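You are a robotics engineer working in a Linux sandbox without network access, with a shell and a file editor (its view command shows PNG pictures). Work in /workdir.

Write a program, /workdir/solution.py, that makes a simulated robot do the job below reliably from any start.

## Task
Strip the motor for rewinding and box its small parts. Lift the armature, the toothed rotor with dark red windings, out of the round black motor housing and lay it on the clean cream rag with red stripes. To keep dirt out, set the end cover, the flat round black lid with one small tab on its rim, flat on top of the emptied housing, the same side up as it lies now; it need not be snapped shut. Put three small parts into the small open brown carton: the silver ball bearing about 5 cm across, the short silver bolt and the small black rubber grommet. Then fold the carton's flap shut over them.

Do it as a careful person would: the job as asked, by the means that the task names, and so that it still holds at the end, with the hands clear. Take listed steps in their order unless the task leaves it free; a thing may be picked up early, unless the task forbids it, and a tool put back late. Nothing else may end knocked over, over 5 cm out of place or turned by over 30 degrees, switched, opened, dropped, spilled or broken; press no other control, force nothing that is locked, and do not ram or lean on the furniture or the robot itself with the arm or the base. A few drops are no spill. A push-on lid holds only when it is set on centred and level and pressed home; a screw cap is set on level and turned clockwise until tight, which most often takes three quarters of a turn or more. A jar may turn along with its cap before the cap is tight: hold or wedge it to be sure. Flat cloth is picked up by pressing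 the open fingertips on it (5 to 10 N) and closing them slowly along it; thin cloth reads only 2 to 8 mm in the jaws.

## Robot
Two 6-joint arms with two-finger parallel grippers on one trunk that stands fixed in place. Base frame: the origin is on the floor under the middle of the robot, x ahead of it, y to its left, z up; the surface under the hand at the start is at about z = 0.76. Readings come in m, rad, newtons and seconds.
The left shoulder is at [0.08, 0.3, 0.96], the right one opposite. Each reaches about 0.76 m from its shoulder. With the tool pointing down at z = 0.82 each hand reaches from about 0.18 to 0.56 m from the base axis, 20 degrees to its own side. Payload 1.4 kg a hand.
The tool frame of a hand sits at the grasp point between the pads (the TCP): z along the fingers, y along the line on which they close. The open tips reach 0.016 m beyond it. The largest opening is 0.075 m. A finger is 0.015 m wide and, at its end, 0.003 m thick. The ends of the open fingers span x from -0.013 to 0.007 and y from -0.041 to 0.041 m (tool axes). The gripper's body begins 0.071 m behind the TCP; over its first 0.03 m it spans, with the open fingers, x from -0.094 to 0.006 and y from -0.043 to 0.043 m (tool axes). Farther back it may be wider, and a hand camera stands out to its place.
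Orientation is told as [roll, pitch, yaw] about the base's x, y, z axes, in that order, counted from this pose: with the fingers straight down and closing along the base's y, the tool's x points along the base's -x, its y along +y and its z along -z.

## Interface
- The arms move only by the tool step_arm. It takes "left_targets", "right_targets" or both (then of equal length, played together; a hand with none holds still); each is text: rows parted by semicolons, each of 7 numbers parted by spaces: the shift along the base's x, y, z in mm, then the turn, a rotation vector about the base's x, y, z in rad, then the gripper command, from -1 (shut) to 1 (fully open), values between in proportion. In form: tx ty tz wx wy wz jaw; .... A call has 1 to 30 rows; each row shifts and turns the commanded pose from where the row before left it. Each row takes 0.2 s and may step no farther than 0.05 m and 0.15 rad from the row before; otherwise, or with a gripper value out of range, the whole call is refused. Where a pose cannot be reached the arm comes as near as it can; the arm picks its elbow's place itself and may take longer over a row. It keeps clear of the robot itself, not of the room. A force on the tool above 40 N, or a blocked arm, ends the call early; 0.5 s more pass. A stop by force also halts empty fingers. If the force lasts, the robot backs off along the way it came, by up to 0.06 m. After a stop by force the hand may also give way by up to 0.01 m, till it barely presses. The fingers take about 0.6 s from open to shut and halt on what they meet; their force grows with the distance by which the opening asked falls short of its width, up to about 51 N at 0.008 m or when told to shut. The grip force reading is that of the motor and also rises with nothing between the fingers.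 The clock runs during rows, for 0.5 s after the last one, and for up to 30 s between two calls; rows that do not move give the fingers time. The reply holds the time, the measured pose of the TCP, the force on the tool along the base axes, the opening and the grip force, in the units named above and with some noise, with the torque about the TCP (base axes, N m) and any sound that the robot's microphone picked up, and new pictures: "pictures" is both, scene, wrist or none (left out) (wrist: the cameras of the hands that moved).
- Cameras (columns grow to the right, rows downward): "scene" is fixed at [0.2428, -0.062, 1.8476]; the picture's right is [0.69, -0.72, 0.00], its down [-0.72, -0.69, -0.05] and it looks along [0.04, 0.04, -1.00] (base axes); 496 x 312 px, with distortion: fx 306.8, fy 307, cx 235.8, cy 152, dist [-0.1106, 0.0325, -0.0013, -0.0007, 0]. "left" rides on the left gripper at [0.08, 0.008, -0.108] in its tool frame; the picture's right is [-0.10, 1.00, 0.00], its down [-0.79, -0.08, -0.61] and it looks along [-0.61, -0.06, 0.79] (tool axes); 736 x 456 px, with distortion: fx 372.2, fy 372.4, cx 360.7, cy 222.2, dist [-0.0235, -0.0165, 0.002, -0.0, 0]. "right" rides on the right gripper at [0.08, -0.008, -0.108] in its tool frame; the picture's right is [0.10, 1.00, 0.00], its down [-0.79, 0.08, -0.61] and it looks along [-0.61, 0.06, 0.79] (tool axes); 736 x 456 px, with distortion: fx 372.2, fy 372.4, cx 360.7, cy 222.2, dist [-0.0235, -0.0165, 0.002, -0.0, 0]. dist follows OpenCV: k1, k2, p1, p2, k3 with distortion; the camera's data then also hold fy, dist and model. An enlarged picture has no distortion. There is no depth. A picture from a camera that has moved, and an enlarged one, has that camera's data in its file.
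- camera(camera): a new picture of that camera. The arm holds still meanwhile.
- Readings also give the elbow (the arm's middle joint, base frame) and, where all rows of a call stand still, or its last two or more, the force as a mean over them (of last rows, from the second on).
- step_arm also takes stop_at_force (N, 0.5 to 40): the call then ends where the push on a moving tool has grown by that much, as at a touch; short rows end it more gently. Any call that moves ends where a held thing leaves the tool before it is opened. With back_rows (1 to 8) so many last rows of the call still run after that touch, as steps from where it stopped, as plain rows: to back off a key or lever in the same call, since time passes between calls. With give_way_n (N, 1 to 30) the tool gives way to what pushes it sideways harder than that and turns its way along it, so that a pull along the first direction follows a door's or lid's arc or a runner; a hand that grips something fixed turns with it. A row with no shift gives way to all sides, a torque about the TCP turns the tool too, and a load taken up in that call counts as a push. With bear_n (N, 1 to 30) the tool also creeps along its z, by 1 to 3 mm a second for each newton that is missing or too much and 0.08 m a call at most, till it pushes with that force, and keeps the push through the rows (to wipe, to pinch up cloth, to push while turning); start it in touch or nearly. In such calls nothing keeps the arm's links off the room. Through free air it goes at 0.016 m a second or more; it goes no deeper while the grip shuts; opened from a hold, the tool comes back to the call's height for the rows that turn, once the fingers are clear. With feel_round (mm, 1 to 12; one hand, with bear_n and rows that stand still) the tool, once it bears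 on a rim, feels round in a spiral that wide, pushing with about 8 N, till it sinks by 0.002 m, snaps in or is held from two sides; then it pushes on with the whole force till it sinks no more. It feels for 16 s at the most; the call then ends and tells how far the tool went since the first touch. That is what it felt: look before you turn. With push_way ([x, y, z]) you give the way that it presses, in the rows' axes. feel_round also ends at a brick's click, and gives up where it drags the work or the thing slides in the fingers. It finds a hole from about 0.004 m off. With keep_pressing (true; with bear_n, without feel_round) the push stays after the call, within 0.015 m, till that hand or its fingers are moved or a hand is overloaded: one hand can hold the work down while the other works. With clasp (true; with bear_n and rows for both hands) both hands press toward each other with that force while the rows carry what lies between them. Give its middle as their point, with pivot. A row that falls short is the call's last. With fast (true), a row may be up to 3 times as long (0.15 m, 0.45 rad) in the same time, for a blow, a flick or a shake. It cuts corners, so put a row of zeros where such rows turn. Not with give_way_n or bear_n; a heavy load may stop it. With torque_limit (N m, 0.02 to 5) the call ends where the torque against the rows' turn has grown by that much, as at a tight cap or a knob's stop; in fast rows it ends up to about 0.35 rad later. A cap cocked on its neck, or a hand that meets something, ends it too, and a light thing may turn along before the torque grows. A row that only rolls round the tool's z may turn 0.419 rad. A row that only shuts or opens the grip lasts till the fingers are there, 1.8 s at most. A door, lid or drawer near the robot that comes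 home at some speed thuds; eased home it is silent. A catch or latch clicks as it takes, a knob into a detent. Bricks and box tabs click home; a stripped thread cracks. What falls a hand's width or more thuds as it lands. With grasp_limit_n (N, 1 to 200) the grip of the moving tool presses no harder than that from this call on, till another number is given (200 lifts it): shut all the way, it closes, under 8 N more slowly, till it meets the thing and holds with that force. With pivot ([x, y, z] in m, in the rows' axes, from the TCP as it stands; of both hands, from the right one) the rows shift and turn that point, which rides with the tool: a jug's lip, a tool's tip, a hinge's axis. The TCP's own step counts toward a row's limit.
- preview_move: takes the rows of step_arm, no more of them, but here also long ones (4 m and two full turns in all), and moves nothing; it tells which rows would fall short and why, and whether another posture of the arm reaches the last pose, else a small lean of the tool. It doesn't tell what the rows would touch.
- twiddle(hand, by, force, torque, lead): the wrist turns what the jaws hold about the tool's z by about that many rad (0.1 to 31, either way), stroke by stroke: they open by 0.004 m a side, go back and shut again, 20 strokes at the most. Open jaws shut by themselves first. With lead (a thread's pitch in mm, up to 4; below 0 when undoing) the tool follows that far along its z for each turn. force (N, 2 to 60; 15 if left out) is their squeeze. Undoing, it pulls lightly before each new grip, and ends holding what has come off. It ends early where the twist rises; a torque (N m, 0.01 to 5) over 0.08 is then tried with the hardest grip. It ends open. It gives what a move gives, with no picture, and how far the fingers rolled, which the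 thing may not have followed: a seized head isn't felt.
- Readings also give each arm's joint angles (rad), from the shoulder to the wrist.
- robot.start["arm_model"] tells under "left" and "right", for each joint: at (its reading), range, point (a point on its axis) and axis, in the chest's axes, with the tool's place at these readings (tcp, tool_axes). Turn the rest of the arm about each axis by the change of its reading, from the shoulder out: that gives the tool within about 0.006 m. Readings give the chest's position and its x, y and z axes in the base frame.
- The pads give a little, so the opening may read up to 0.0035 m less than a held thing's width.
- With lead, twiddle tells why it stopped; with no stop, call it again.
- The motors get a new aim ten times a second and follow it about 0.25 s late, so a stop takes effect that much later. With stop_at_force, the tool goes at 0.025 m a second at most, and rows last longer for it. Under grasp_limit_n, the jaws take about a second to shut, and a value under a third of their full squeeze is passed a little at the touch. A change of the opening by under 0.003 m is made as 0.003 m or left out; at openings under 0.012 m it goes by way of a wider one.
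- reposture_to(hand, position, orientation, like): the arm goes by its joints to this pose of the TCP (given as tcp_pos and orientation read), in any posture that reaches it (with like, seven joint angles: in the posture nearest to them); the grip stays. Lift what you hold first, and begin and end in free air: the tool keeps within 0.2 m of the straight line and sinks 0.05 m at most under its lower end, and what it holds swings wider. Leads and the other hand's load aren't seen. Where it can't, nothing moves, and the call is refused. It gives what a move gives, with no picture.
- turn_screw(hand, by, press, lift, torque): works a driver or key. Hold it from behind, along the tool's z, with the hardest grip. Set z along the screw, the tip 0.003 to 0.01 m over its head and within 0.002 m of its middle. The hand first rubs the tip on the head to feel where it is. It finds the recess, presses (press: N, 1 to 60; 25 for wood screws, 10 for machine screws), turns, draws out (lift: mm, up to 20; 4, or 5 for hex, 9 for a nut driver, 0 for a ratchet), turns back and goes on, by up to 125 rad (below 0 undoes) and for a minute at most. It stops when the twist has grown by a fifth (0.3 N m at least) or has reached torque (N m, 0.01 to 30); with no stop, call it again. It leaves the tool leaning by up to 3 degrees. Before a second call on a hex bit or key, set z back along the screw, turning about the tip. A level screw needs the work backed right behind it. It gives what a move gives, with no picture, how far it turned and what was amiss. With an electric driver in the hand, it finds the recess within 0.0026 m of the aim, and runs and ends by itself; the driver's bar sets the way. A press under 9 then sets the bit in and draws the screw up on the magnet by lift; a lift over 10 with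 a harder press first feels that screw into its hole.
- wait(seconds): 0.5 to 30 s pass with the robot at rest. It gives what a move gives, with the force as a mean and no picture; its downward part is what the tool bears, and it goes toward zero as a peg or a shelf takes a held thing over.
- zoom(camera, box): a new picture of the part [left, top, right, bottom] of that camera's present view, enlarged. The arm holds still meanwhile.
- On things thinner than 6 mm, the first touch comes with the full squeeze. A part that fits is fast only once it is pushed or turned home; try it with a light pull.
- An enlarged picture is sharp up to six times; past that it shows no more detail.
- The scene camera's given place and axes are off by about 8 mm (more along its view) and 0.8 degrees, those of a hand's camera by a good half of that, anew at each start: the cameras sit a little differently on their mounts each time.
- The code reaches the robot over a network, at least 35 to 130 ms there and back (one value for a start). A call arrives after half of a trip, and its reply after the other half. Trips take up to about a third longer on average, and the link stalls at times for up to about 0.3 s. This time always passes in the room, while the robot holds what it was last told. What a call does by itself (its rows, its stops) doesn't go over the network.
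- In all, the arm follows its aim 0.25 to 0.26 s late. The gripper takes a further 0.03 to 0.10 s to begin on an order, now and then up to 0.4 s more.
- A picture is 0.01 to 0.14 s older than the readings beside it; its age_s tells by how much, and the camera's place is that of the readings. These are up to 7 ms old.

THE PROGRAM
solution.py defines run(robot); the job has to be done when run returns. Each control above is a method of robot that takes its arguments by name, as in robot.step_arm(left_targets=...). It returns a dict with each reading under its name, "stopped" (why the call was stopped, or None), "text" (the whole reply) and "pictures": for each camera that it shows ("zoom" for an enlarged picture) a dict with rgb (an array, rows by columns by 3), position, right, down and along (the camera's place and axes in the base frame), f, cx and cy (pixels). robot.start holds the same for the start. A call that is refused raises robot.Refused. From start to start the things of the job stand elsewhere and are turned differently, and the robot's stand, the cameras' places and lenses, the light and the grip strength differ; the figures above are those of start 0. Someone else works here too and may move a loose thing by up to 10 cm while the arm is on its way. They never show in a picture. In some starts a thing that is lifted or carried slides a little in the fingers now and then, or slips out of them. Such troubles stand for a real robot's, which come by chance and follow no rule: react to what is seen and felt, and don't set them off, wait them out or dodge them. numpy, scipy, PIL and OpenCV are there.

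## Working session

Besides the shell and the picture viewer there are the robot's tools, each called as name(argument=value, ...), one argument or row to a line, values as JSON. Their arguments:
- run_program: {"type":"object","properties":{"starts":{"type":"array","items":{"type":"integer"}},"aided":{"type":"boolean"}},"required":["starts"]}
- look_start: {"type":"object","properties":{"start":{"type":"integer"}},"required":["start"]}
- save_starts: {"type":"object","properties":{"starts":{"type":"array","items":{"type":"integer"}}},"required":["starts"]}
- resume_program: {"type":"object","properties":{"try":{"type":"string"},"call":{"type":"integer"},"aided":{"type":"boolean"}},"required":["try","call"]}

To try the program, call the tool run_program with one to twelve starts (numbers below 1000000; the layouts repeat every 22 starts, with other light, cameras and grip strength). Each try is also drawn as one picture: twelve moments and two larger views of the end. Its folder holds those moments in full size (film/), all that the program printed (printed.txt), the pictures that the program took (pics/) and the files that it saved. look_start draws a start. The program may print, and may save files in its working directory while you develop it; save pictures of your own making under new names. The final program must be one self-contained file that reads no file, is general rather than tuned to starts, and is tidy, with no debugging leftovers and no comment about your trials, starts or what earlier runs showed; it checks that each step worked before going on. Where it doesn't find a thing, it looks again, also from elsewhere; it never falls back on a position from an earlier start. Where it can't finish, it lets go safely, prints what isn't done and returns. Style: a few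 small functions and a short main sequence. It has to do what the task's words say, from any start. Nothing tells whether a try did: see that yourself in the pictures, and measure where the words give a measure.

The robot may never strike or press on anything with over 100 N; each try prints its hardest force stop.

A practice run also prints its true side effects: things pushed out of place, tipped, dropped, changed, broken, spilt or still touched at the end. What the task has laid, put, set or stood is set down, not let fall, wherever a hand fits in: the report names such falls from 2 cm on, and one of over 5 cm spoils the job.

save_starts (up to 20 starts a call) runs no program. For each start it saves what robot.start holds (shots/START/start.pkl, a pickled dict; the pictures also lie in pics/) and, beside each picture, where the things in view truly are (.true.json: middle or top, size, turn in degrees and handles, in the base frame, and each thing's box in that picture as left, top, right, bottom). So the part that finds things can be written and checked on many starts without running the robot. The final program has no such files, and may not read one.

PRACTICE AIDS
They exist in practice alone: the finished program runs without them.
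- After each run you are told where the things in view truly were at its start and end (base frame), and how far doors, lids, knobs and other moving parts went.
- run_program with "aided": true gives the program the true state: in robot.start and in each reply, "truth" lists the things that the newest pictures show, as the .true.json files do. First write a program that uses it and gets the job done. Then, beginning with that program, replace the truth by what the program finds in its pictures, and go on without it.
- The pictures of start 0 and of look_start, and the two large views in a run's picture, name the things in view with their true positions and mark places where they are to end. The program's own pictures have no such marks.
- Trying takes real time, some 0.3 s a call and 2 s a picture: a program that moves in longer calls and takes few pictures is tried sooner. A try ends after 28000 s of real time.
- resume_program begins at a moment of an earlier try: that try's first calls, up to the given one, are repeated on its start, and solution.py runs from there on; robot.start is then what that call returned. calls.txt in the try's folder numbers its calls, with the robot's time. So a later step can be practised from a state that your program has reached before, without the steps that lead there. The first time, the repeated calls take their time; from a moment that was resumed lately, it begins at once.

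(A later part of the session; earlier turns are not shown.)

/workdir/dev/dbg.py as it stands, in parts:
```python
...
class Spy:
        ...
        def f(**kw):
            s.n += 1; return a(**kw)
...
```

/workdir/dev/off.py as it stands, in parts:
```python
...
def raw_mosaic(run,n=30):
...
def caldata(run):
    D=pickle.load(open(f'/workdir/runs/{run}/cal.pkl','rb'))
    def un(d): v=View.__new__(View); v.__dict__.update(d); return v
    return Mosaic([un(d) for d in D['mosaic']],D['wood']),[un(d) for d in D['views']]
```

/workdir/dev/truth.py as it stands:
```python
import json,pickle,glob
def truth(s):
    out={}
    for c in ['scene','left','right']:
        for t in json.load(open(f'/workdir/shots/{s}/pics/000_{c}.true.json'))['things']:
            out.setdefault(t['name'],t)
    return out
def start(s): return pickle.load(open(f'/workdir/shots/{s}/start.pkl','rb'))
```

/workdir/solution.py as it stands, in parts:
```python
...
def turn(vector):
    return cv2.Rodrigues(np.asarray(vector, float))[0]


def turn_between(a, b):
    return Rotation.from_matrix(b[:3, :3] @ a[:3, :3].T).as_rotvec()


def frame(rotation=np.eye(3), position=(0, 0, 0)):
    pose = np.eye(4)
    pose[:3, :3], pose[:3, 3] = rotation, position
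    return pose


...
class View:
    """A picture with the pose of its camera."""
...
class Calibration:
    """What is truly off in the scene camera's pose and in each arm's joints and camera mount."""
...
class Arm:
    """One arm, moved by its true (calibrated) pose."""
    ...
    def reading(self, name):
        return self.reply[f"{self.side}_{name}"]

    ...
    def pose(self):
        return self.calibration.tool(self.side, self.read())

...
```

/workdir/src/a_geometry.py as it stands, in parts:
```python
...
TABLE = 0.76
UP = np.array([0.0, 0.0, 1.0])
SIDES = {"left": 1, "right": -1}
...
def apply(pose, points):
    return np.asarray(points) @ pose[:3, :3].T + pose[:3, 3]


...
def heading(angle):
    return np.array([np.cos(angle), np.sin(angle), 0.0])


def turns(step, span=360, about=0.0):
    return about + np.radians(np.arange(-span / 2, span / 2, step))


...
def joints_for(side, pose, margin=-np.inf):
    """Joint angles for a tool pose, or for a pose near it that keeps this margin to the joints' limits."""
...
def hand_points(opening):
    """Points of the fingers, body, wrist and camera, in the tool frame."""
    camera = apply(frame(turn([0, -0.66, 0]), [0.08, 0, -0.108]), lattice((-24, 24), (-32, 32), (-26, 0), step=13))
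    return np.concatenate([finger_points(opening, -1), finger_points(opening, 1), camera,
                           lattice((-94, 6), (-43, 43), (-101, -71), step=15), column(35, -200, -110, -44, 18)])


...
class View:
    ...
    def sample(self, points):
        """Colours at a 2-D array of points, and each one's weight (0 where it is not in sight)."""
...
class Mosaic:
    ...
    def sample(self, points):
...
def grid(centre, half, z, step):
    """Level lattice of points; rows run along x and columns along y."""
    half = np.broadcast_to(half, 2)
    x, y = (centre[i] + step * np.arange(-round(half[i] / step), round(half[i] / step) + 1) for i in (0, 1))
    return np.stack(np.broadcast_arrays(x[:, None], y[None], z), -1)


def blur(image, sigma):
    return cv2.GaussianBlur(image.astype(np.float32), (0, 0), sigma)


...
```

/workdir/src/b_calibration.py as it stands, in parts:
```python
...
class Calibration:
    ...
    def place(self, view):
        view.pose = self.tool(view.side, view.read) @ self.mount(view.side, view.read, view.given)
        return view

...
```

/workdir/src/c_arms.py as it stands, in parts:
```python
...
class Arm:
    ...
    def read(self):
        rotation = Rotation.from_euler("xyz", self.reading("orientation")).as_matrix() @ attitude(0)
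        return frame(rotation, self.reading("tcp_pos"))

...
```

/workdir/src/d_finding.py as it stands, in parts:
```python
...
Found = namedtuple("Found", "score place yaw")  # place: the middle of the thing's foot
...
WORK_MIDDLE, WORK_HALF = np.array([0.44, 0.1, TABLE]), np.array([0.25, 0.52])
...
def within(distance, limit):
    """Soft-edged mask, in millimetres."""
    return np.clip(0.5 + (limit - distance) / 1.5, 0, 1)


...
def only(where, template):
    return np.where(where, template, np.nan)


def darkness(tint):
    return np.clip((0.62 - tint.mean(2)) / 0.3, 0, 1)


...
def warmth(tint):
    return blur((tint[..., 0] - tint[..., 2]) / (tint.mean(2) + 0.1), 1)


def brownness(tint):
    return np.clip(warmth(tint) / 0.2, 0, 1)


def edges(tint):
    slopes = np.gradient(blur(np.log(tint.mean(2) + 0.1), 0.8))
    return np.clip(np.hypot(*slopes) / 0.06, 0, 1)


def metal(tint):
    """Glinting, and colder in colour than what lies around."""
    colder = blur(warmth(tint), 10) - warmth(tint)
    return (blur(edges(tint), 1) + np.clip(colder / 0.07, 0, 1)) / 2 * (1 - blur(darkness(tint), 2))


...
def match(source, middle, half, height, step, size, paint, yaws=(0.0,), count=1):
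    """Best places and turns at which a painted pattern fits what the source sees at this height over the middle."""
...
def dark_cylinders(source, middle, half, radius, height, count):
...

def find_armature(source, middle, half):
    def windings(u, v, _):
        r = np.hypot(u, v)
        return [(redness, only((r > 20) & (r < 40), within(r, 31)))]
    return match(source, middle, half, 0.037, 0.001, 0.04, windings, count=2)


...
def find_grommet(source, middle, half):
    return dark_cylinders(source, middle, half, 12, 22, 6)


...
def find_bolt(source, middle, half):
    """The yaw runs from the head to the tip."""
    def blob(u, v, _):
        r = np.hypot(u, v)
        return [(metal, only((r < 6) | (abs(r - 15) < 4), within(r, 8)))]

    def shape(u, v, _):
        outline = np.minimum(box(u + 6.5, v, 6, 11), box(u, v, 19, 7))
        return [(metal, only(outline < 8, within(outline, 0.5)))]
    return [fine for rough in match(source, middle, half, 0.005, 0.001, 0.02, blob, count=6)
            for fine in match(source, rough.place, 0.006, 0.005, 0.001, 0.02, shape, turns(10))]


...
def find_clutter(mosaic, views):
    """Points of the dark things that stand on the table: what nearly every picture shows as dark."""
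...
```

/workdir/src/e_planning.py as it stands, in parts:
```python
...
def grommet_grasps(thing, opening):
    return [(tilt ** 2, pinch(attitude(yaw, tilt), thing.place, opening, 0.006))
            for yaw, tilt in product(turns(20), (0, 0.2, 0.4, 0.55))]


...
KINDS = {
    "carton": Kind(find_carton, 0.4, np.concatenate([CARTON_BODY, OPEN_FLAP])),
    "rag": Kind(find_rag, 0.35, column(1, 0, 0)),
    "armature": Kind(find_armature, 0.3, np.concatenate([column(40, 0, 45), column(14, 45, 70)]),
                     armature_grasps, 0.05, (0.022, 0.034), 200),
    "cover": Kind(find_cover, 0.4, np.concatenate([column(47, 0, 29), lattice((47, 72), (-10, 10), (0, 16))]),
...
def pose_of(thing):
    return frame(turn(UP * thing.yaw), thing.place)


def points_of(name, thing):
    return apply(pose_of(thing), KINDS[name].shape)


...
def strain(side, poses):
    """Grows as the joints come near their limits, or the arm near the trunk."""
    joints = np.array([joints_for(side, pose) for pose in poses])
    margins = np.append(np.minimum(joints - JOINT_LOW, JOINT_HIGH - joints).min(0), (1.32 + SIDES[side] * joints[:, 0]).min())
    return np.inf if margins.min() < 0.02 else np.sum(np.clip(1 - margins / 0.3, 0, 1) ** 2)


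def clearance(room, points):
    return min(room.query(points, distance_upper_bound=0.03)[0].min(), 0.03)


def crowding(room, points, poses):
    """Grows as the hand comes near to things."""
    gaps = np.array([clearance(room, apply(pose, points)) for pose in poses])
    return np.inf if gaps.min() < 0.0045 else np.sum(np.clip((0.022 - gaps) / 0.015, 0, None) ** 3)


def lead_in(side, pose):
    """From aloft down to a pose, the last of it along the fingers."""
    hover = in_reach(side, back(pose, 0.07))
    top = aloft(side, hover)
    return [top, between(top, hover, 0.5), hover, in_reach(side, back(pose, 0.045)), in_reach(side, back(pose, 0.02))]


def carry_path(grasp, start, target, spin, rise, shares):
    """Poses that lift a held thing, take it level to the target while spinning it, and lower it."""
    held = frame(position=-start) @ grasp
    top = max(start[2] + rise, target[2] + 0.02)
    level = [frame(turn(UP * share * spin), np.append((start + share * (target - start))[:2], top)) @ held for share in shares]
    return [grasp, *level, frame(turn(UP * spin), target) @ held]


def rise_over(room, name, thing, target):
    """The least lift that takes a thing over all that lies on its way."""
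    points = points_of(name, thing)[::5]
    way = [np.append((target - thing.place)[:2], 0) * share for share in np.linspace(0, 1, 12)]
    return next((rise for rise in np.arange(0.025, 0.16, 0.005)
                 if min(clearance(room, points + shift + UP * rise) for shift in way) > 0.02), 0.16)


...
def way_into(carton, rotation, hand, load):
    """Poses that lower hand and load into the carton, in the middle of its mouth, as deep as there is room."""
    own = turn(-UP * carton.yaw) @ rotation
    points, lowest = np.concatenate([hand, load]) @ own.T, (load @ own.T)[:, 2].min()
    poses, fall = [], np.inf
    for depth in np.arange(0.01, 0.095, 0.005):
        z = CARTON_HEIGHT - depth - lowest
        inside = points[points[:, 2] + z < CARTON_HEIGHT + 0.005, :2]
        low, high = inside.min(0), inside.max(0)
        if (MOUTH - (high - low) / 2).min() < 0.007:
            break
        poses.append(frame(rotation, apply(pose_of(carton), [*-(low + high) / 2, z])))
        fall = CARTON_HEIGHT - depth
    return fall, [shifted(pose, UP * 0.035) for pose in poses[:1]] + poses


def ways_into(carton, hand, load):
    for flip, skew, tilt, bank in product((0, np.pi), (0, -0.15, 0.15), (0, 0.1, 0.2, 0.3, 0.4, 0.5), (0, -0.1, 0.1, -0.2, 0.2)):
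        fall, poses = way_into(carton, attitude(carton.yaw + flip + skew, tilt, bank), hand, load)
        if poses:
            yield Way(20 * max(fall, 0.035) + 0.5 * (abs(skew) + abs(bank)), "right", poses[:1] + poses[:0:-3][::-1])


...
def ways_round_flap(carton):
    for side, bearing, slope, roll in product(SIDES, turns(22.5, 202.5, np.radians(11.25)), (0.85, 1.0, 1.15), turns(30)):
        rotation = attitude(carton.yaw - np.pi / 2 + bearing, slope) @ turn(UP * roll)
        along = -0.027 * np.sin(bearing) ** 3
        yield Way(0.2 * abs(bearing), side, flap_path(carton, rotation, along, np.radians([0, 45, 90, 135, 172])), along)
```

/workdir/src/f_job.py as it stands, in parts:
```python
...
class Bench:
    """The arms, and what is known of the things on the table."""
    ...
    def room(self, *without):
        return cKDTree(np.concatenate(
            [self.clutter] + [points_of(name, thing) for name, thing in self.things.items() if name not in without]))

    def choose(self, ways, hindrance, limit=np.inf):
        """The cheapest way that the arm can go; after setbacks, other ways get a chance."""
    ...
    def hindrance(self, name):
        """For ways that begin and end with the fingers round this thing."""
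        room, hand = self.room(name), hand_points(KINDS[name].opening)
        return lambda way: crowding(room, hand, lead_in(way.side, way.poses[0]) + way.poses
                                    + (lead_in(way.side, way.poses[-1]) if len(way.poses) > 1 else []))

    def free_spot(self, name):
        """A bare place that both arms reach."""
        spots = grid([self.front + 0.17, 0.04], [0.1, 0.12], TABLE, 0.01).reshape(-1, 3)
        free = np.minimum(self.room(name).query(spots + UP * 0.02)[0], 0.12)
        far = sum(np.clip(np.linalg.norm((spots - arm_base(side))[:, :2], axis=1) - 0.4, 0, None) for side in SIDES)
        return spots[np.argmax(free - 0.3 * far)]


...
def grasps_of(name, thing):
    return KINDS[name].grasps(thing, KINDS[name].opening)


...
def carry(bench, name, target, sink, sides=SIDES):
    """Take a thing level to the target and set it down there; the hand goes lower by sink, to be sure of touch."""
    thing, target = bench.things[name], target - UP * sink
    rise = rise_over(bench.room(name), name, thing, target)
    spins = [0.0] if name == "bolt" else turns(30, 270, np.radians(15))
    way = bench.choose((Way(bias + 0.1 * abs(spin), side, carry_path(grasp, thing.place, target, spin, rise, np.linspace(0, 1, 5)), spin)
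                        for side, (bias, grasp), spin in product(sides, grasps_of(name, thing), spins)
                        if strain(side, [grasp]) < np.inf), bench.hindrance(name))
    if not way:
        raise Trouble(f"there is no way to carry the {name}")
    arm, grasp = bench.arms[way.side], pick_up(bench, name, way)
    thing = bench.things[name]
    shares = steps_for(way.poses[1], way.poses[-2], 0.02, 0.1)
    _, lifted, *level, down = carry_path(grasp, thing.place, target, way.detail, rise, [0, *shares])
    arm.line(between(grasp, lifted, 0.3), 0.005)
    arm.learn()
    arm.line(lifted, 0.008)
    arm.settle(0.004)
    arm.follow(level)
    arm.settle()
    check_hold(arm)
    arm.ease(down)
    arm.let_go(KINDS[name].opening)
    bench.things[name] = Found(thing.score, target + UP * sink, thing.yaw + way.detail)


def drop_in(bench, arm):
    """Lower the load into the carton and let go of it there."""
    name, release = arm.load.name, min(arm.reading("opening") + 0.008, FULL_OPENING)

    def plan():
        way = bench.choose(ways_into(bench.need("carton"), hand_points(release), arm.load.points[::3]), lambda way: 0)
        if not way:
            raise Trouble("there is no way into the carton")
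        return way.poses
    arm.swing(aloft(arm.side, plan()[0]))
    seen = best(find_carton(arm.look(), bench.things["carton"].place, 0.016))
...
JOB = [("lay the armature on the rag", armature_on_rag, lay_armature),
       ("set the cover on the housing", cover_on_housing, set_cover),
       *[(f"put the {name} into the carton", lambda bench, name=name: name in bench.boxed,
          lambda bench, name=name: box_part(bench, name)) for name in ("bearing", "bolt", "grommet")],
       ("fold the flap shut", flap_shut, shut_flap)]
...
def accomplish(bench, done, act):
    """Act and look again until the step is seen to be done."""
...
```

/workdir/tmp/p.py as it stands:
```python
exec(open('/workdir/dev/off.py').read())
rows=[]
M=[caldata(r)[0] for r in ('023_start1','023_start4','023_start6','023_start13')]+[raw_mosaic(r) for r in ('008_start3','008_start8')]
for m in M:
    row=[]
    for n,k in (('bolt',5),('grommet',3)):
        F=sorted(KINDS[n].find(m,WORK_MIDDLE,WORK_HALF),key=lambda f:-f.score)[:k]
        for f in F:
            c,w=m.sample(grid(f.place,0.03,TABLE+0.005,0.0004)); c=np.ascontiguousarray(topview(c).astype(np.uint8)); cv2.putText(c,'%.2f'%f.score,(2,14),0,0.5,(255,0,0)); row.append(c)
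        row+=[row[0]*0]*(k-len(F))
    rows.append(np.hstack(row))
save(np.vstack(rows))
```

View /workdir/tmp/a.png

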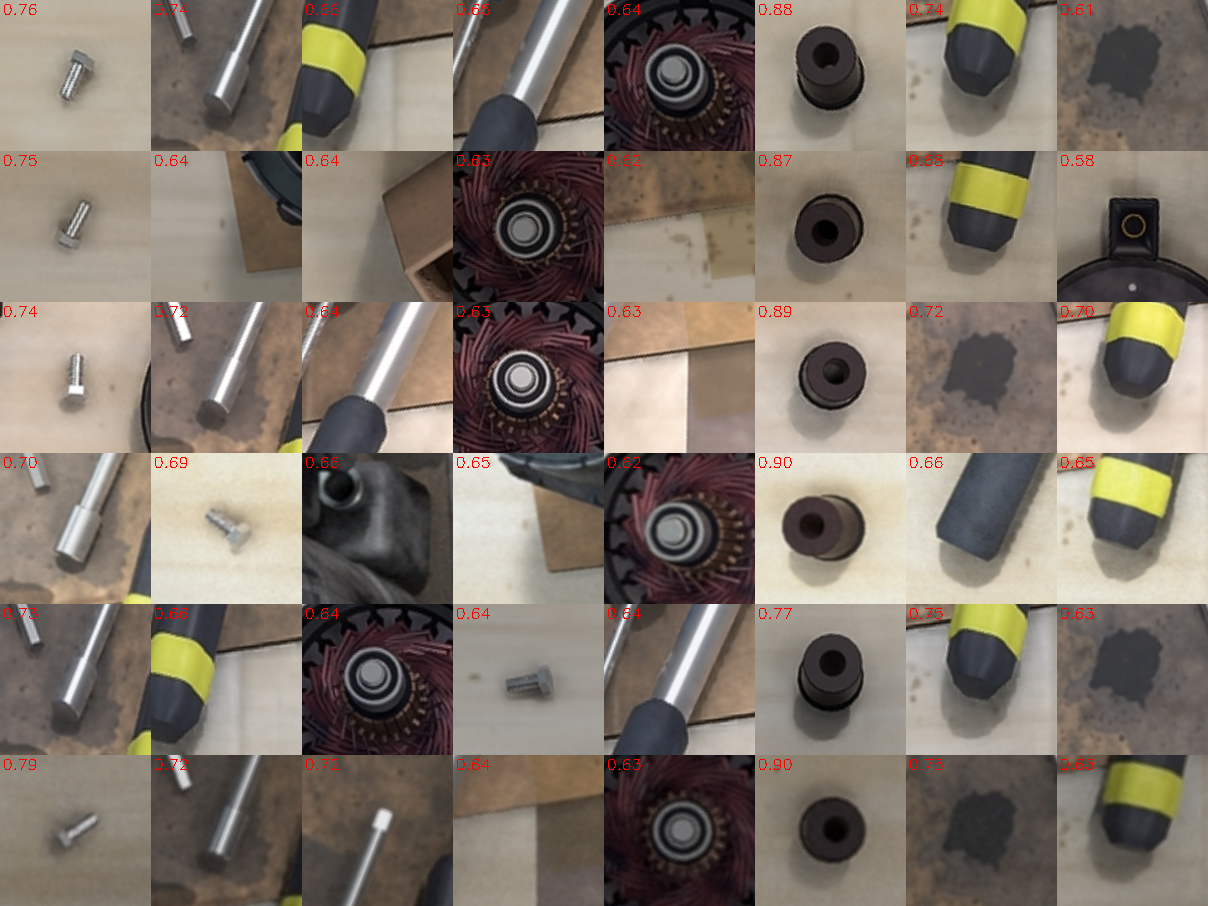

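```bash
cd /workdir; python3 - <<'E'
p='src/d_finding.py'; s=open(p).read()
s=s.replace('''    return np.clip((0.62 - tint.mean(2)) / 0.3, 0, 1)''','''    light = tint.mean(2)
    return np.clip((0.62 - light / np.clip(np.percentile(light, 80), 0.55, 1.1)) / 0.3, 0, 1)''')
s=s.replace('''def find_armature(''','''def alone(source, found, radius):
    """Mark a small thing down by how much is going on right around it."""
    points = grid(found.place, radius + 0.01, TABLE + 0.005, 0.001)
    colours, weights = source.sample(points)
    ring = (abs(np.linalg.norm((points - found.place)[..., :2], axis=2) - radius) < 0.005) & (blur(weights == 0, 2) < 0.01)
    tint = colours / source.wood
    unrest = edges(tint)[ring].mean() + brownness(tint)[ring].mean() if ring.any() else 1
    return found._replace(score=found.score - 0.4 * max(unrest - 0.2, 0))


def find_armature(''')
s=s.replace('''    return dark_cylinders(source, middle, half, 12, 22, 6)''','''    return [alone(source, found, 0.026) for found in dark_cylinders(source, middle, half, 12, 22, 8)]''')
s=s.replace('''    return [fine for rough in match(source, middle, half, 0.005, 0.001, 0.02, blob, count=6)
''','''    return [alone(source, fine, 0.02) for rough in match(source, middle, half, 0.005, 0.001, 0.02, blob, count=12)
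''')
open(p,'w').write(s)
E
python3 tmp/p.py
```

```text
(no output)
```

View /workdir/tmp/a.png

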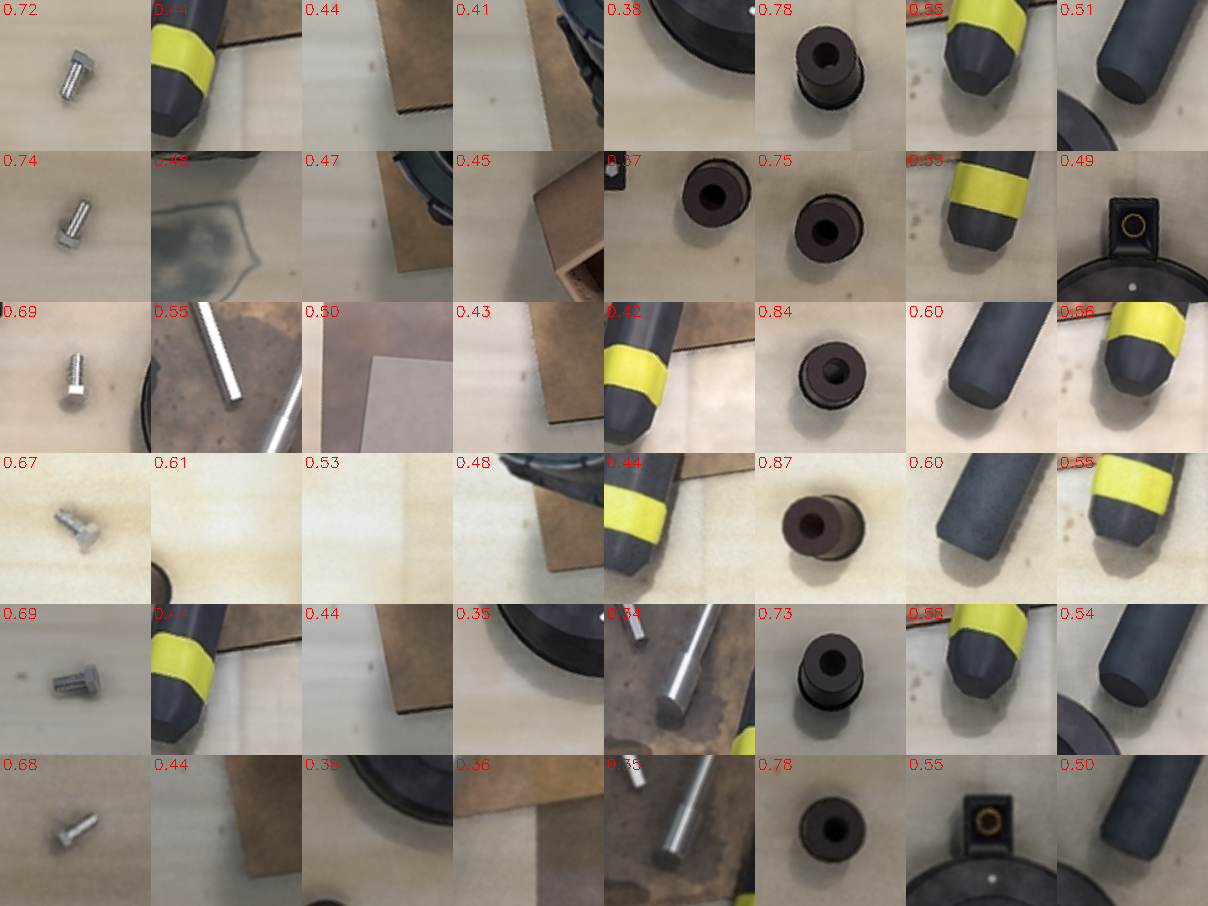

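```bash
cd /workdir; python3 - <<'E'
p='src/d_finding.py'; s=open(p).read()
s=s.replace('''def metal(tint):
    """Glinting, and colder in colour than what lies around."""
    colder = blur(warmth(tint), 10) - warmth(tint)
    return (blur(edges(tint), 1) + np.clip(colder / 0.07, 0, 1)) / 2 * (1 - blur(darkness(tint), 2))
''','''def glints(tint):
    return blur(edges(tint), 1) * (1 - blur(darkness(tint), 2))


def metal(tint):
    """Glinting, and colder in colour than what lies around."""
    colder = blur(warmth(tint), 10) - warmth(tint)
    return (glints(tint) + np.clip(colder / 0.07, 0, 1) * (1 - blur(darkness(tint), 2))) / 2
''')
s=s.replace('''        return [(metal, only((r < 6) | (abs(r - 15) < 4), within(r, 8)))]''','''        return [(feature, only((r < 6) | (abs(r - 15) < 4), within(r, 8))) for feature in (metal, glints)]''')
s=s.replace('''        return [(metal, only(outline < 8, within(outline, 0.5)))]''','''        return [(feature, only(outline < 8, within(outline, 0.5))) for feature in (metal, glints)]''')
open(p,'w').write(s)
E
cat > tmp/p2.py <<'E'
exec(open('/workdir/dev/off.py').read())
M=[caldata(r)[0] for r in ('023_start1','023_start4','023_start6','023_start13')]+[raw_mosaic(r) for r in ('008_start3','008_start8')]
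for m in M:
    F=sorted(find_bolt(m,WORK_MIDDLE,WORK_HALF),key=lambda f:-f.score); print(['%.2f (%d,%d) %d'%(f.score,*f.place[:2]*1000,np.degrees(f.yaw)) for f in F[:3]])
E
python3 tmp/p2.py
cat > dev/plan.py <<'E'
exec(open('/workdir/dev/off.py').read())
import time
m,V=caldata('023_start6'); cl=find_clutter(m,V); h0=np.array([0.467,0.219,0]); cl=cl[cl[:,0]>0.565]-h0
BOLTS={13:(289,131,56),3:(245,70,-90)}
class FakeArm:
    load=None
    def can_follow(s,p): return True
def bench_for(s):
    T={}
    for k in (s,s+22):
        if k<40:
            for n,t in truth(k).items(): T.setdefault(n,t)
    b=Bench.__new__(Bench); b.arms={k:FakeArm() for k in SIDES}; b.setbacks=0; b.chance=np.random.default_rng(0)
    def F(n,yaw=0,d=0): return Found(1,np.array([*T[n]['centre'][:2],TABLE])+d,yaw)
    cy=np.radians(T['motor end cover']['yaw']+90)
    fd=np.arctan2(*(np.array(T['carton flap']['centre'])-T['small open carton']['centre'])[1::-1])
    b.things=dict(armature=F('motor armature'),housing=F('motor armature'),cover=F('motor end cover',cy,-0.0115*heading(cy)),bearing=F('old bearing'),grommet=F('rubber grommet'),carton=F('small open carton',fd-np.pi/2))
    b.things['rag']=F('motor armature',0,np.array([-0.057,0.208,0]))
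    if 'short bolt' in T: b.things['bolt']=F('short bolt',np.radians(T['short bolt']['yaw']))
    elif s in BOLTS: b.things['bolt']=Found(1,np.array([*np.array(BOLTS[s][:2])/1000,TABLE]),np.radians(BOLTS[s][2]))
    b.clutter=cl+[*b.things['housing'].place[:2],0]; b.front=b.things['housing'].place[0]-0.21
    return b
def desc(w):
    if w is None: return 'NONE'
    z=w.poses[0][:3,2]; return '%s c%.2f t%.2f'%(w.side[0],w.cost,np.arccos(-z[2]))
def plan_carry(b,name,target,sink):
    thing,target=b.things[name],target-UP*sink
    rise=rise_over(b.room(name),name,thing,target)
    spins=turns(30,270,np.radians(15))
    way=b.choose((Way(bias+0.1*abs(spin),side,carry_path(g,thing.place,target,spin,rise,np.linspace(0,1,5)),spin) for side,(bias,g),spin in product(SIDES,grasps_of(name,thing),spins) if strain(side,[g])<np.inf),b.hindrance(name))
    if way: b.things[name]=Found(1,target+UP*sink,thing.yaw+way.detail)
    return desc(way)+(' r%d s%d'%(rise*1000,np.degrees(way.detail)) if way else '')
if __name__=='__main__':
  for s in map(int,sys.argv[1:]):
    t=time.time(); b=bench_for(s); out=['%2d'%s]
    out.append('A '+plan_carry(b,'armature',b.things['rag'].place,0.005))
    out.append('C '+plan_carry(b,'cover',b.things['housing'].place+UP*0.046,0.002))
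    for name in ('bearing','bolt','grommet'):
        if name not in b.things: continue
        o=name[:2]+' '
        for k in range(2):
            way=b.choose((Way(bias,'right',[g]) for bias,g in grasps_of(name,b.things[name])),b.hindrance(name),0.7+k)
            if way: break
            if k==0: o+='relay '+plan_carry(b,name,b.free_spot(name),0.001)+' '
        o+=desc(way)
        if way:
            load=apply(np.linalg.inv(way.poses[0]),points_of(name,b.things[name]))
            w=b.choose(ways_into(b.things['carton'],hand_points(dict(bearing=0.026,bolt=0.018,grommet=0.03)[name]),load[::3]),lambda w:0)
            o+=' in '+desc(w)+(' f%d'%(1000*(apply(w.poses[-1],load)[:,2].min()-TABLE)) if w else '')
        b.things.pop(name); out.append(o)
    carton,hand=b.things['carton'],hand_points(0); room,body=b.room(),cKDTree(apply(pose_of(carton),CARTON_BODY))
    way=b.choose(ways_round_flap(carton),lambda way:(crowding(room,hand,lead_in(way.side,way.poses[0])+way.poses[:1])+crowding(body,hand,way.poses[1:])))
    out.append('F '+desc(way)+(' %d'%(way.detail*1000) if way else ''))
    print(' | '.join(out),'%.0fs'%(time.time()-t),flush=True)
E
(python3 dev/plan.py 0 1 2 3 4 5 6 7 8 9 10 > tmp/o1.txt 2>&1 &) ; python3 dev/plan.py 11 12 13 14 15 16 17 18 19 20 21 > tmp/o2.txt 2>&1; sleep 15; cat tmp/o1.txt tmp/o2.txt
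```

```text
['0.64 (386,67) 160', '0.47 (685,75) -160', '0.43 (456,-32) -50']
['0.68 (378,193) -29', '0.41 (664,432) 0', '0.41 (612,59) -29']
['0.63 (431,131) 0', '0.52 (679,115) -160', '0.47 (536,6) -170']
['0.61 (279,126) -150', '0.57 (495,-275) -170', '0.49 (638,119) 20']
['0.61 (252,69) -70', '0.50 (647,80) 20', '0.40 (608,542) -110']
['0.62 (314,93) -50', '0.51 (649,128) 20', '0.41 (564,438) 0']
 0 | A l c0.15 t0.00 r70 s0 | C l c0.34 t0.50 r70 s-30 | be r c0.35 t0.55 in r c0.90 t0.22 f40 | bo r c0.13 t0.35 in r c0.70 t0.20 f34 | gr r c0.03 t0.00 in r c1.10 t0.10 f54 | F l c0.35 t1.00 0 1s
 1 | A l c0.19 t0.00 r70 s0 | C l c0.67 t0.60 r70 s-30 | be r c0.16 t0.40 in r c1.00 t0.22 f45 | bo r c0.04 t0.20 in r c0.80 t0.20 f40 | gr r c0.00 t0.00 in r c1.10 t0.10 f54 | F r c2.77 t1.15 -21 1s
 2 | A l c0.17 t0.00 r70 s0 | C l c0.27 t0.50 r70 s0 | be relay l c0.00 t0.00 r25 s0 r c0.00 t0.00 in r c1.10 t0.28 f49 | gr r c0.00 t0.00 in r c1.10 t0.10 f54 | F l c0.35 t1.00 0 2s
 3 | A l c0.15 t0.00 r70 s0 | C l c0.34 t0.50 r70 s-30 | be r c0.34 t0.55 in r c0.90 t0.22 f39 | bo r c0.15 t0.20 in r c0.80 t0.20 f39 | gr r c0.00 t0.00 in r c1.10 t0.10 f54 | F r c1.76 t1.15 27 1s
 4 | A l c0.40 t0.30 r70 s0 | C NONE | be relay l c0.00 t0.00 r30 s0 r c0.00 t0.00 in r c1.10 t0.22 f49 | bo relay l c0.00 t0.00 r25 s0 r c0.00 t0.00 in r c0.80 t0.20 f40 | gr relay l c0.04 t0.20 r25 s0 r c0.00 t0.00 in r c1.11 t0.00 f54 | F l c2.29 t1.15 27 2s
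 5 | A l c0.17 t0.00 r70 s0 | C l c0.15 t0.30 r70 s29 | be r c0.34 t0.55 in r c0.90 t0.22 f39 | bo relay l c0.36 t0.50 r25 s-30 r c0.09 t0.20 in r c0.80 t0.20 f40 | gr r c0.00 t0.00 in r c1.10 t0.10 f54 | F r c1.76 t1.15 9 2s
 6 | A l c0.17 t0.00 r70 s0 | C l c0.39 t0.60 r70 s0 | be r c0.30 t0.55 in r c1.46 t0.51 f64 | bo r c0.65 t0.54 in r c0.70 t0.30 f34 | gr r c0.00 t0.00 in r c1.10 t0.20 f54 | F l c1.68 t1.15 -27 1s
 7 | A l c0.15 t0.00 r70 s0 | C l c0.34 t0.50 r70 s-30 | be relay l c0.00 t0.00 r45 s0 r c0.00 t0.00 in r c1.10 t0.22 f49 | gr r c0.00 t0.00 in r c1.10 t0.20 f54 | F r c0.35 t1.00 0 2s
 8 | A l c0.15 t0.00 r70 s0 | C l c0.34 t0.50 r70 s-30 | be r c0.35 t0.40 in r c1.00 t0.22 f45 | bo r c0.04 t0.20 in r c0.80 t0.20 f40 | gr r c0.00 t0.00 in r c1.10 t0.00 f55 | F r c1.97 t0.85 0 1s
 9 | A l c0.17 t0.00 r70 s0 | C l c0.37 t0.50 r70 s29 | be r c0.20 t0.40 in r c1.00 t0.22 f45 | bo r c0.25 t0.50 in r c0.70 t0.20 f35 | gr r c0.00 t0.00 in r c1.10 t0.20 f54 | F l c1.68 t1.15 -27 1s
10 | A l c0.17 t0.00 r70 s0 | C l c0.37 t0.50 r70 s29 | be r c0.00 t0.00 in r c1.10 t0.22 f49 | gr r c0.16 t0.40 in r c1.02 t0.10 f49 | F l c2.41 t1.15 27 1s
11 | A l c0.15 t0.00 r70 s0 | C l c0.10 t0.30 r70 s0 | be relay l c0.00 t0.00 r45 s0 r c0.00 t0.00 in r c1.10 t0.22 f49 | gr r c0.00 t0.00 in r c1.12 t0.00 f55 | F l c2.12 t1.15 27 2s
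12 | A l c0.15 t0.00 r70 s0 | C l c0.10 t0.30 r70 s0 | be relay l c0.00 t0.00 r45 s0 r c0.00 t0.00 in r c1.10 t0.28 f49 | bo r c0.12 t0.35 in r c0.70 t0.20 f34 | gr r c0.00 t0.00 in r c1.10 t0.10 f54 | F r c0.37 t1.00 0 2s
13 | A l c0.15 t0.00 r70 s0 | C l c0.27 t0.20 r70 s0 | be r c0.37 t0.55 in r c0.90 t0.22 f40 | bo r c0.08 t0.20 in r c0.80 t0.20 f40 | gr r c0.16 t0.40 in r c1.00 t0.00 f50 | F l c0.35 t1.00 0 1s
14 | A l c0.15 t0.00 r70 s0 | C l c0.27 t0.20 r70 s0 | be r c0.00 t0.00 in r c1.10 t0.28 f50 | gr r c0.16 t0.40 in r c1.00 t0.10 f49 | F r c0.81 t1.15 1 1s
15 | A l c0.15 t0.00 r70 s0 | C l c0.34 t0.50 r70 s-30 | be r c0.34 t0.55 in r c1.00 t0.28 f45 | bo relay l c0.41 t0.20 r25 s0 r c0.00 t0.00 in r c0.80 t0.20 f40 | gr r c0.05 t0.00 in r c1.10 t0.10 f54 | F r c0.35 t1.00 0 2s
16 | A l c0.15 t0.00 r70 s0 | C l c0.16 t0.30 r70 s29 | be r c0.34 t0.55 in r c0.90 t0.22 f40 | bo r c0.53 t0.40 in r c0.70 t0.20 f35 | gr r c0.00 t0.00 in r c1.10 t0.00 f55 | F l c0.35 t1.00 0 1s
17 | A l c0.15 t0.00 r70 s0 | C l c0.34 t0.50 r70 s-30 | be r c0.44 t0.55 in r c0.90 t0.22 f39 | gr r c0.00 t0.00 in r c1.10 t0.10 f54 | F r c0.55 t1.00 0 1s
18 | A l c0.17 t0.00 r70 s0 | C l c0.37 t0.50 r70 s29 | be relay l c0.00 t0.00 r25 s0 r c0.00 t0.00 in r c1.10 t0.22 f50 | bo r c0.25 t0.50 in r c0.75 t0.22 f35 | gr r c0.00 t0.00 in r c1.25 t0.10 f59 | F l c1.68 t1.15 -27 2s
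19 | A l c0.15 t0.00 r70 s0 | C l c0.34 t0.50 r70 s-30 | be r c0.52 t0.55 in r c1.10 t0.28 f44 | bo relay l c0.42 t0.50 r25 s0 r c0.00 t0.00 in r c0.80 t0.20 f39 | gr r c0.00 t0.00 in r c1.10 t0.00 f55 | F l c0.35 t1.00 0 2s
20 | A l c0.15 t0.00 r70 s0 | C l c0.10 t0.30 r70 s0 | be r c0.10 t0.00 in r c1.12 t0.44 f49 | gr r c0.00 t0.00 in r c1.10 t0.00 f55 | F r c0.63 t1.00 0 1s
21 | A l c0.15 t0.00 r70 s0 | C l c0.34 t0.50 r70 s-30 | be r c0.18 t0.40 in r c1.00 t0.22 f44 | bo r c0.04 t0.20 in r c0.80 t0.20 f40 | gr r c0.00 t0.00 in r c1.10 t0.00 f55 | F l c0.35 t1.00 0 1s
```

```bash
cd /workdir; cat > tmp/q.py <<'E'
import sys; sys.argv=['x']
exec(open('/workdir/dev/plan.py').read())
b=bench_for(4); th=b.things['cover']; tg=b.things['housing'].place+UP*0.044
b.things['armature']=b.things['rag']
room=b.room('cover'); hand=hand_points(0.042)
for bias,g in grasps_of('cover',th)[:5]:
    print(joints_for('left',g), [round(clearance(room,apply(p,hand))*1000) for p in lead_in('left',g)+[g]])
g=grasps_of('cover',th)[4][1]
for spin in (-1,-0.5,0,0.5,1,1.5):
    P=carry_path(g,th.place,tg,spin,0.07,np.linspace(0,1,5)); print(spin,strain('left',P),[round(joints_for('left',p)[2],2) for p in P],[round(clearance(room,apply(p,hand))*1000) for p in P])
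E
python3 tmp/q.py
```

```text
[-0.39  1.48  0.24  1.43  0.   -0.39] [30, 30, 26, 8, 2, 11]
[-0.41  1.46  0.24  1.26  0.08 -0.41] [30, 30, 30, 18, 14, 18]
[-0.43  1.46  0.24  1.12  0.14 -0.41] [30, 30, 30, 30, 30, 22]
[-0.45  1.47  0.24  0.98  0.21 -0.4 ] [30, 30, 30, 30, 30, 22]
[-0.46  1.3   0.61  0.68  0.25 -0.39] [30, 30, 30, 30, 30, 21]
-1 inf [np.float64(0.61), np.float64(0.24), np.float64(0.87), np.float64(1.1), np.float64(1.24), np.float64(1.3), np.float64(1.35)] [21, 30, 30, 30, 30, 30, 19]
-0.5 inf [np.float64(0.61), np.float64(0.24), np.float64(0.86), np.float64(1.1), np.float64(1.26), np.float64(1.37), np.float64(1.41)] [21, 30, 30, 30, 30, 30, 19]
0 inf [np.float64(0.61), np.float64(0.24), np.float64(0.85), np.float64(1.09), np.float64(1.26), np.float64(1.38), np.float64(1.42)] [21, 30, 30, 30, 30, 29, 14]
0.5 inf [np.float64(0.61), np.float64(0.24), np.float64(0.82), np.float64(1.06), np.float64(1.22), np.float64(1.34), np.float64(1.38)] [21, 30, 30, 30, 30, 30, 19]
1 inf [np.float64(0.61), np.float64(0.24), np.float64(0.8), np.float64(1.01), np.float64(1.14), np.float64(1.23), np.float64(1.28)] [21, 30, 30, 30, 28, 30, 19]
1.5 inf [np.float64(0.61), np.float64(0.24), np.float64(0.76), np.float64(0.93), np.float64(1.01), np.float64(1.04), np.float64(1.1)] [21, 30, 30, 29, 29, 30, 19]
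```

```bash
cd /workdir; python3 - <<'E'
p='src/e_planning.py'; s=open(p).read()
s=s.replace('''def carry_path(grasp, start, target, spin, rise, shares):
    """Poses that lift a held thing, take it level to the target while spinning it, and lower it."""
    held = frame(position=-start) @ grasp
    top = max(start[2] + rise, target[2] + 0.02)
    level = [frame(turn(UP * share * spin), np.append((start + share * (target - start))[:2], top)) @ held for share in shares]
''','''def carry_path(grasp, start, target, spin, rise, slant, shares):
    """Poses that lift a held thing, take it level to the target while spinning it, and lower it."""
    held, lifted = frame(position=-start) @ grasp, start - slant * rise * grasp[:3, 2]
    top = max(start[2] + rise, target[2] + 0.02)
    level = [frame(turn(UP * share * spin), np.append((lifted + share * (target - lifted))[:2], top)) @ held for share in shares]
''')
s=s.replace("thing.place, opening, 0.006))\n            for yaw, tilt in product(turns(20), (0, 0.2, 0.4, 0.55))]","thing.place, opening, 0.009))\n            for yaw, tilt in product(turns(20), (0, 0.2, 0.4, 0.55))]")
s=s.replace("< 0.007:","< 0.006:")
open(p,'w').write(s)
p='src/f_job.py'; s=open(p).read()
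s=s.replace('''    spins = [0.0] if name == "bolt" else turns(30, 270, np.radians(15))
''','''    spins, slant = turns(30, 270, np.radians(15)), 0 if name == "armature" else 0.6
''')
s=s.replace("spin, rise, np.linspace","spin, rise, slant, np.linspace").replace("way.detail, rise, [0","way.detail, rise, slant, [0")
s=s.replace('arm.reading("opening") + 0.008','arm.reading("opening") + 0.006')
open(p,'w').write(s)
p='dev/plan.py'; s=open(p).read()
s=s.replace("spin,rise,np","spin,rise,0 if name=='armature' else 0.6,np")
open(p,'w').write(s)
E
python3 dev/plan.py 1 4 | cut -c1-120
cat > dev/log.py <<'E'

# ---- development logging
import pickle, time, traceback
np.set_printoptions(precision=2, suppress=True, linewidth=200)
NAMES = dict(armature='motor armature', cover='motor end cover', housing='motor housing', bearing='old bearing', bolt='short bolt', grommet='rubber grommet', carton='small open carton', rag='clean cream rag', flap='carton flap')
TRUTH, RECORDS, G = {}, [], {}
def say(*a): print('[%3d %4.0f]' % (G['spy'].n, G['spy'].clock), *a)
class Spy:
    def __init__(s, r): s.r, s.n, s.clock = r, 0, 0
    def __getattr__(s, k):
        a = getattr(s.r, k)
        if k in ('start', 'Refused'): return a
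        def f(**kw):
            s.n += 1; r = a(**kw); s.clock = r.get('clock', s.clock)
            for l in r['text'].split('\n'):
                if 'heard' in l or 'out of reach' in l or 'fall short' in l: say('   !', l[:150])
            if r.get('stopped'): say('   ! STOP', r['stopped'])
            if r.get('pictures'):
                for t in r.get('truth', []):
                    for n, full in NAMES.items():
                        if t['name'] == full:
                            o = TRUTH.get(n); TRUTH[n] = t
                            key = lambda t: (np.array(t['centre']) * 1000).round().astype(int).tolist() + [t.get('yaw'), t.get('tilt'), t.get('now')]
                            if o and (np.linalg.norm(np.subtract(o['centre'], t['centre'])) > 0.0025 or abs(o.get('tilt', 0) - t.get('tilt', 0)) > 2 or abs(o.get('now', 0) - t.get('now', 0)) > 2):
                                say('   ~', n, key(o), '->', key(t))
                            elif o: TRUTH[n] = dict(t, centre=o['centre'], tilt=o.get('tilt', 0), now=o.get('now', 0), exact=t['centre'])
            return r
        return f
def peek():
    if 'truth' in G['spy'].r.start: G['spy'].camera(camera='scene')
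def describe(source):
    vs = source.views if isinstance(source, Mosaic) else [source]
    return dict(wood=source.wood, views=[dict(sum=int(v.rgb.sum()), pose=v.pose, lens=v.lens, dist=v.dist, free=cv2.imencode('.png', v.free)[1]) for v in vs], mosaic=isinstance(source, Mosaic))
def wrap_finder(name, find):
    def f(source, middle, half):
        F = sorted(find(source, middle, half), key=lambda x: -x.score)
        RECORDS.append(dict(name=name, n=G['spy'].n, source=describe(source), middle=middle, half=half, found=[tuple(x) for x in F], truth={k: dict(v) for k, v in TRUTH.items()}))
        scene = isinstance(source, Mosaic)
        if not scene or np.max(half) > 0.05 or not F or F[0].score < KINDS[name].least + 0.1:
            say('  ', 'scene' if scene else source.side, name, 'all' if np.max(half) > 0.05 else 'near', ['%.2f (%d,%d) %d' % (x.score, *(x.place - (middle if np.max(half) < 0.05 else 0))[:2] * 1000, np.degrees(x.yaw)) for x in F[:2]])
        return F
    return f
for _n in KINDS: KINDS[_n] = KINDS[_n]._replace(find=wrap_finder(_n, KINDS[_n].find))
find_carton = KINDS['carton'].find
def hook(owner, name, before=None, after=None):
    f = getattr(owner, name) if isinstance(owner, type) else globals()[name]
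    def g(*a, **k):
        if before: before(*a, **k)
        r = f(*a, **k)
        if after: after(r, *a, **k)
        return r
    setattr(owner, name, g) if isinstance(owner, type) else globals().__setitem__(name, g)
def err(arm): return 'miss %s %s' % (((arm.pose() - arm.goal)[:3, 3] * 1000).round(1), np.degrees(turn_between(arm.goal, arm.pose())).round(1))
def wayd(w):
    if not w: return 'NONE'
    z = w.poses[0][:3, 2]; return '%s cost %.2f slope %.2f detail %s joints %s' % (w.side, w.cost, np.arccos(-z[2]), w.detail and round(float(w.detail), 3), joints_for(w.side, w.poses[0]))
hook(Bench, 'choose', after=lambda r, *a, **k: say('way', wayd(r)))
hook(Bench, 'check_flap', after=lambda r, b, s: say('fold', np.degrees(b.fold), b.things['carton'].score))
hook(Arm, 'jaws', after=lambda r, arm, w, **k: (say('jaws', w, '->', r, arm.reading('grip_force'), err(arm)), k and peek()))
hook(Arm, 'let_go', before=lambda arm, w: peek())
hook(None, 'check_hold', before=lambda arm: arm.load.name in ('cover', 'armature') and peek())
hook(None, 'pick_up', before=lambda b, n, w: say('PICK', n))
def _save(bench, done, act):
    index = [j[1] for j in JOB].index(done); say('== STEP', index, JOB[index][0])
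    cal = bench.calibration
    st = dict(n=G['spy'].n, index=index, cal=dict(values=cal.values, wood=cal.wood, whole=cal.whole.__dict__), arms={s: {k: v for k, v in a.__dict__.items() if k not in ('robot', 'calibration', 'reply', 'load')} for s, a in bench.arms.items()},
              bench={k: v for k, v in bench.__dict__.items() if k not in ('robot', 'calibration', 'arms', 'things')}, things={k: tuple(v) for k, v in bench.things.items()}, truth=TRUTH)
    pickle.dump(st, open('ck_%d.pkl' % index, 'wb'))
hook(None, 'accomplish', before=_save)
RESUME = None
_run = run
def run(robot):
    G['spy'] = robot = Spy(robot); t0 = time.process_time()
    try:
        if RESUME is None: _run(robot)
        else:
            st = pickle.load(open('/workdir/runs/' + RESUME, 'rb')); robot.n = st['n']; TRUTH.update(st['truth'])
            cal = Calibration.__new__(Calibration); cal.__dict__.update(st['cal']); w = View.__new__(View); w.__dict__.update(cal.whole); cal.whole = w
            b = Bench.__new__(Bench); b.__dict__.update(st['bench'], robot=robot, calibration=cal, arms={}, things={k: Found(*v) for k, v in st['things'].items()})
            for s, d in st['arms'].items():
                a = b.arms[s] = Arm.__new__(Arm); a.__dict__.update(d, robot=robot, calibration=cal, reply=robot.start, load=None)
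            for _, done, act in JOB[st['index']:]:
                if not accomplish(b, done, act): print('Not done'); break
            else: print('The job is done.')
    except Exception:
        print(traceback.format_exc())
    pickle.dump(RECORDS, open('records.pkl', 'wb'))
    print('cpu %.0f' % (time.process_time() - t0)); print(' ' * 1200)
E
cat > dev/mk.sh <<'E'
#!/bin/bash
# mk.sh [resume checkpoint]   (CLEAN=1: no logging)
cd /workdir
if [ -n "$CLEAN" ]; then cat src/[a-z]_*.py > solution.py; else cat src/[a-z]_*.py dev/log.py > solution.py; fi
[ -n "$1" ] && echo "RESUME = '$1'" >> solution.py
python3 -c "import ast;ast.parse(open('solution.py').read())"
E
dev/mk.sh
```

```text
 1 | A l c0.19 t0.00 r70 s0 | C l c0.42 t0.60 r70 s-30 | be r c0.16 t0.40 in r c1.00 t0.22 f45 | bo r c0.04 t0.20 in r c
 4 | A l c0.40 t0.30 r70 s0 | C l c1.04 t0.60 r70 s-30 | be relay l c0.00 t0.00 r30 s0 r c0.00 t0.00 in r c1.10 t0.22 f4
```

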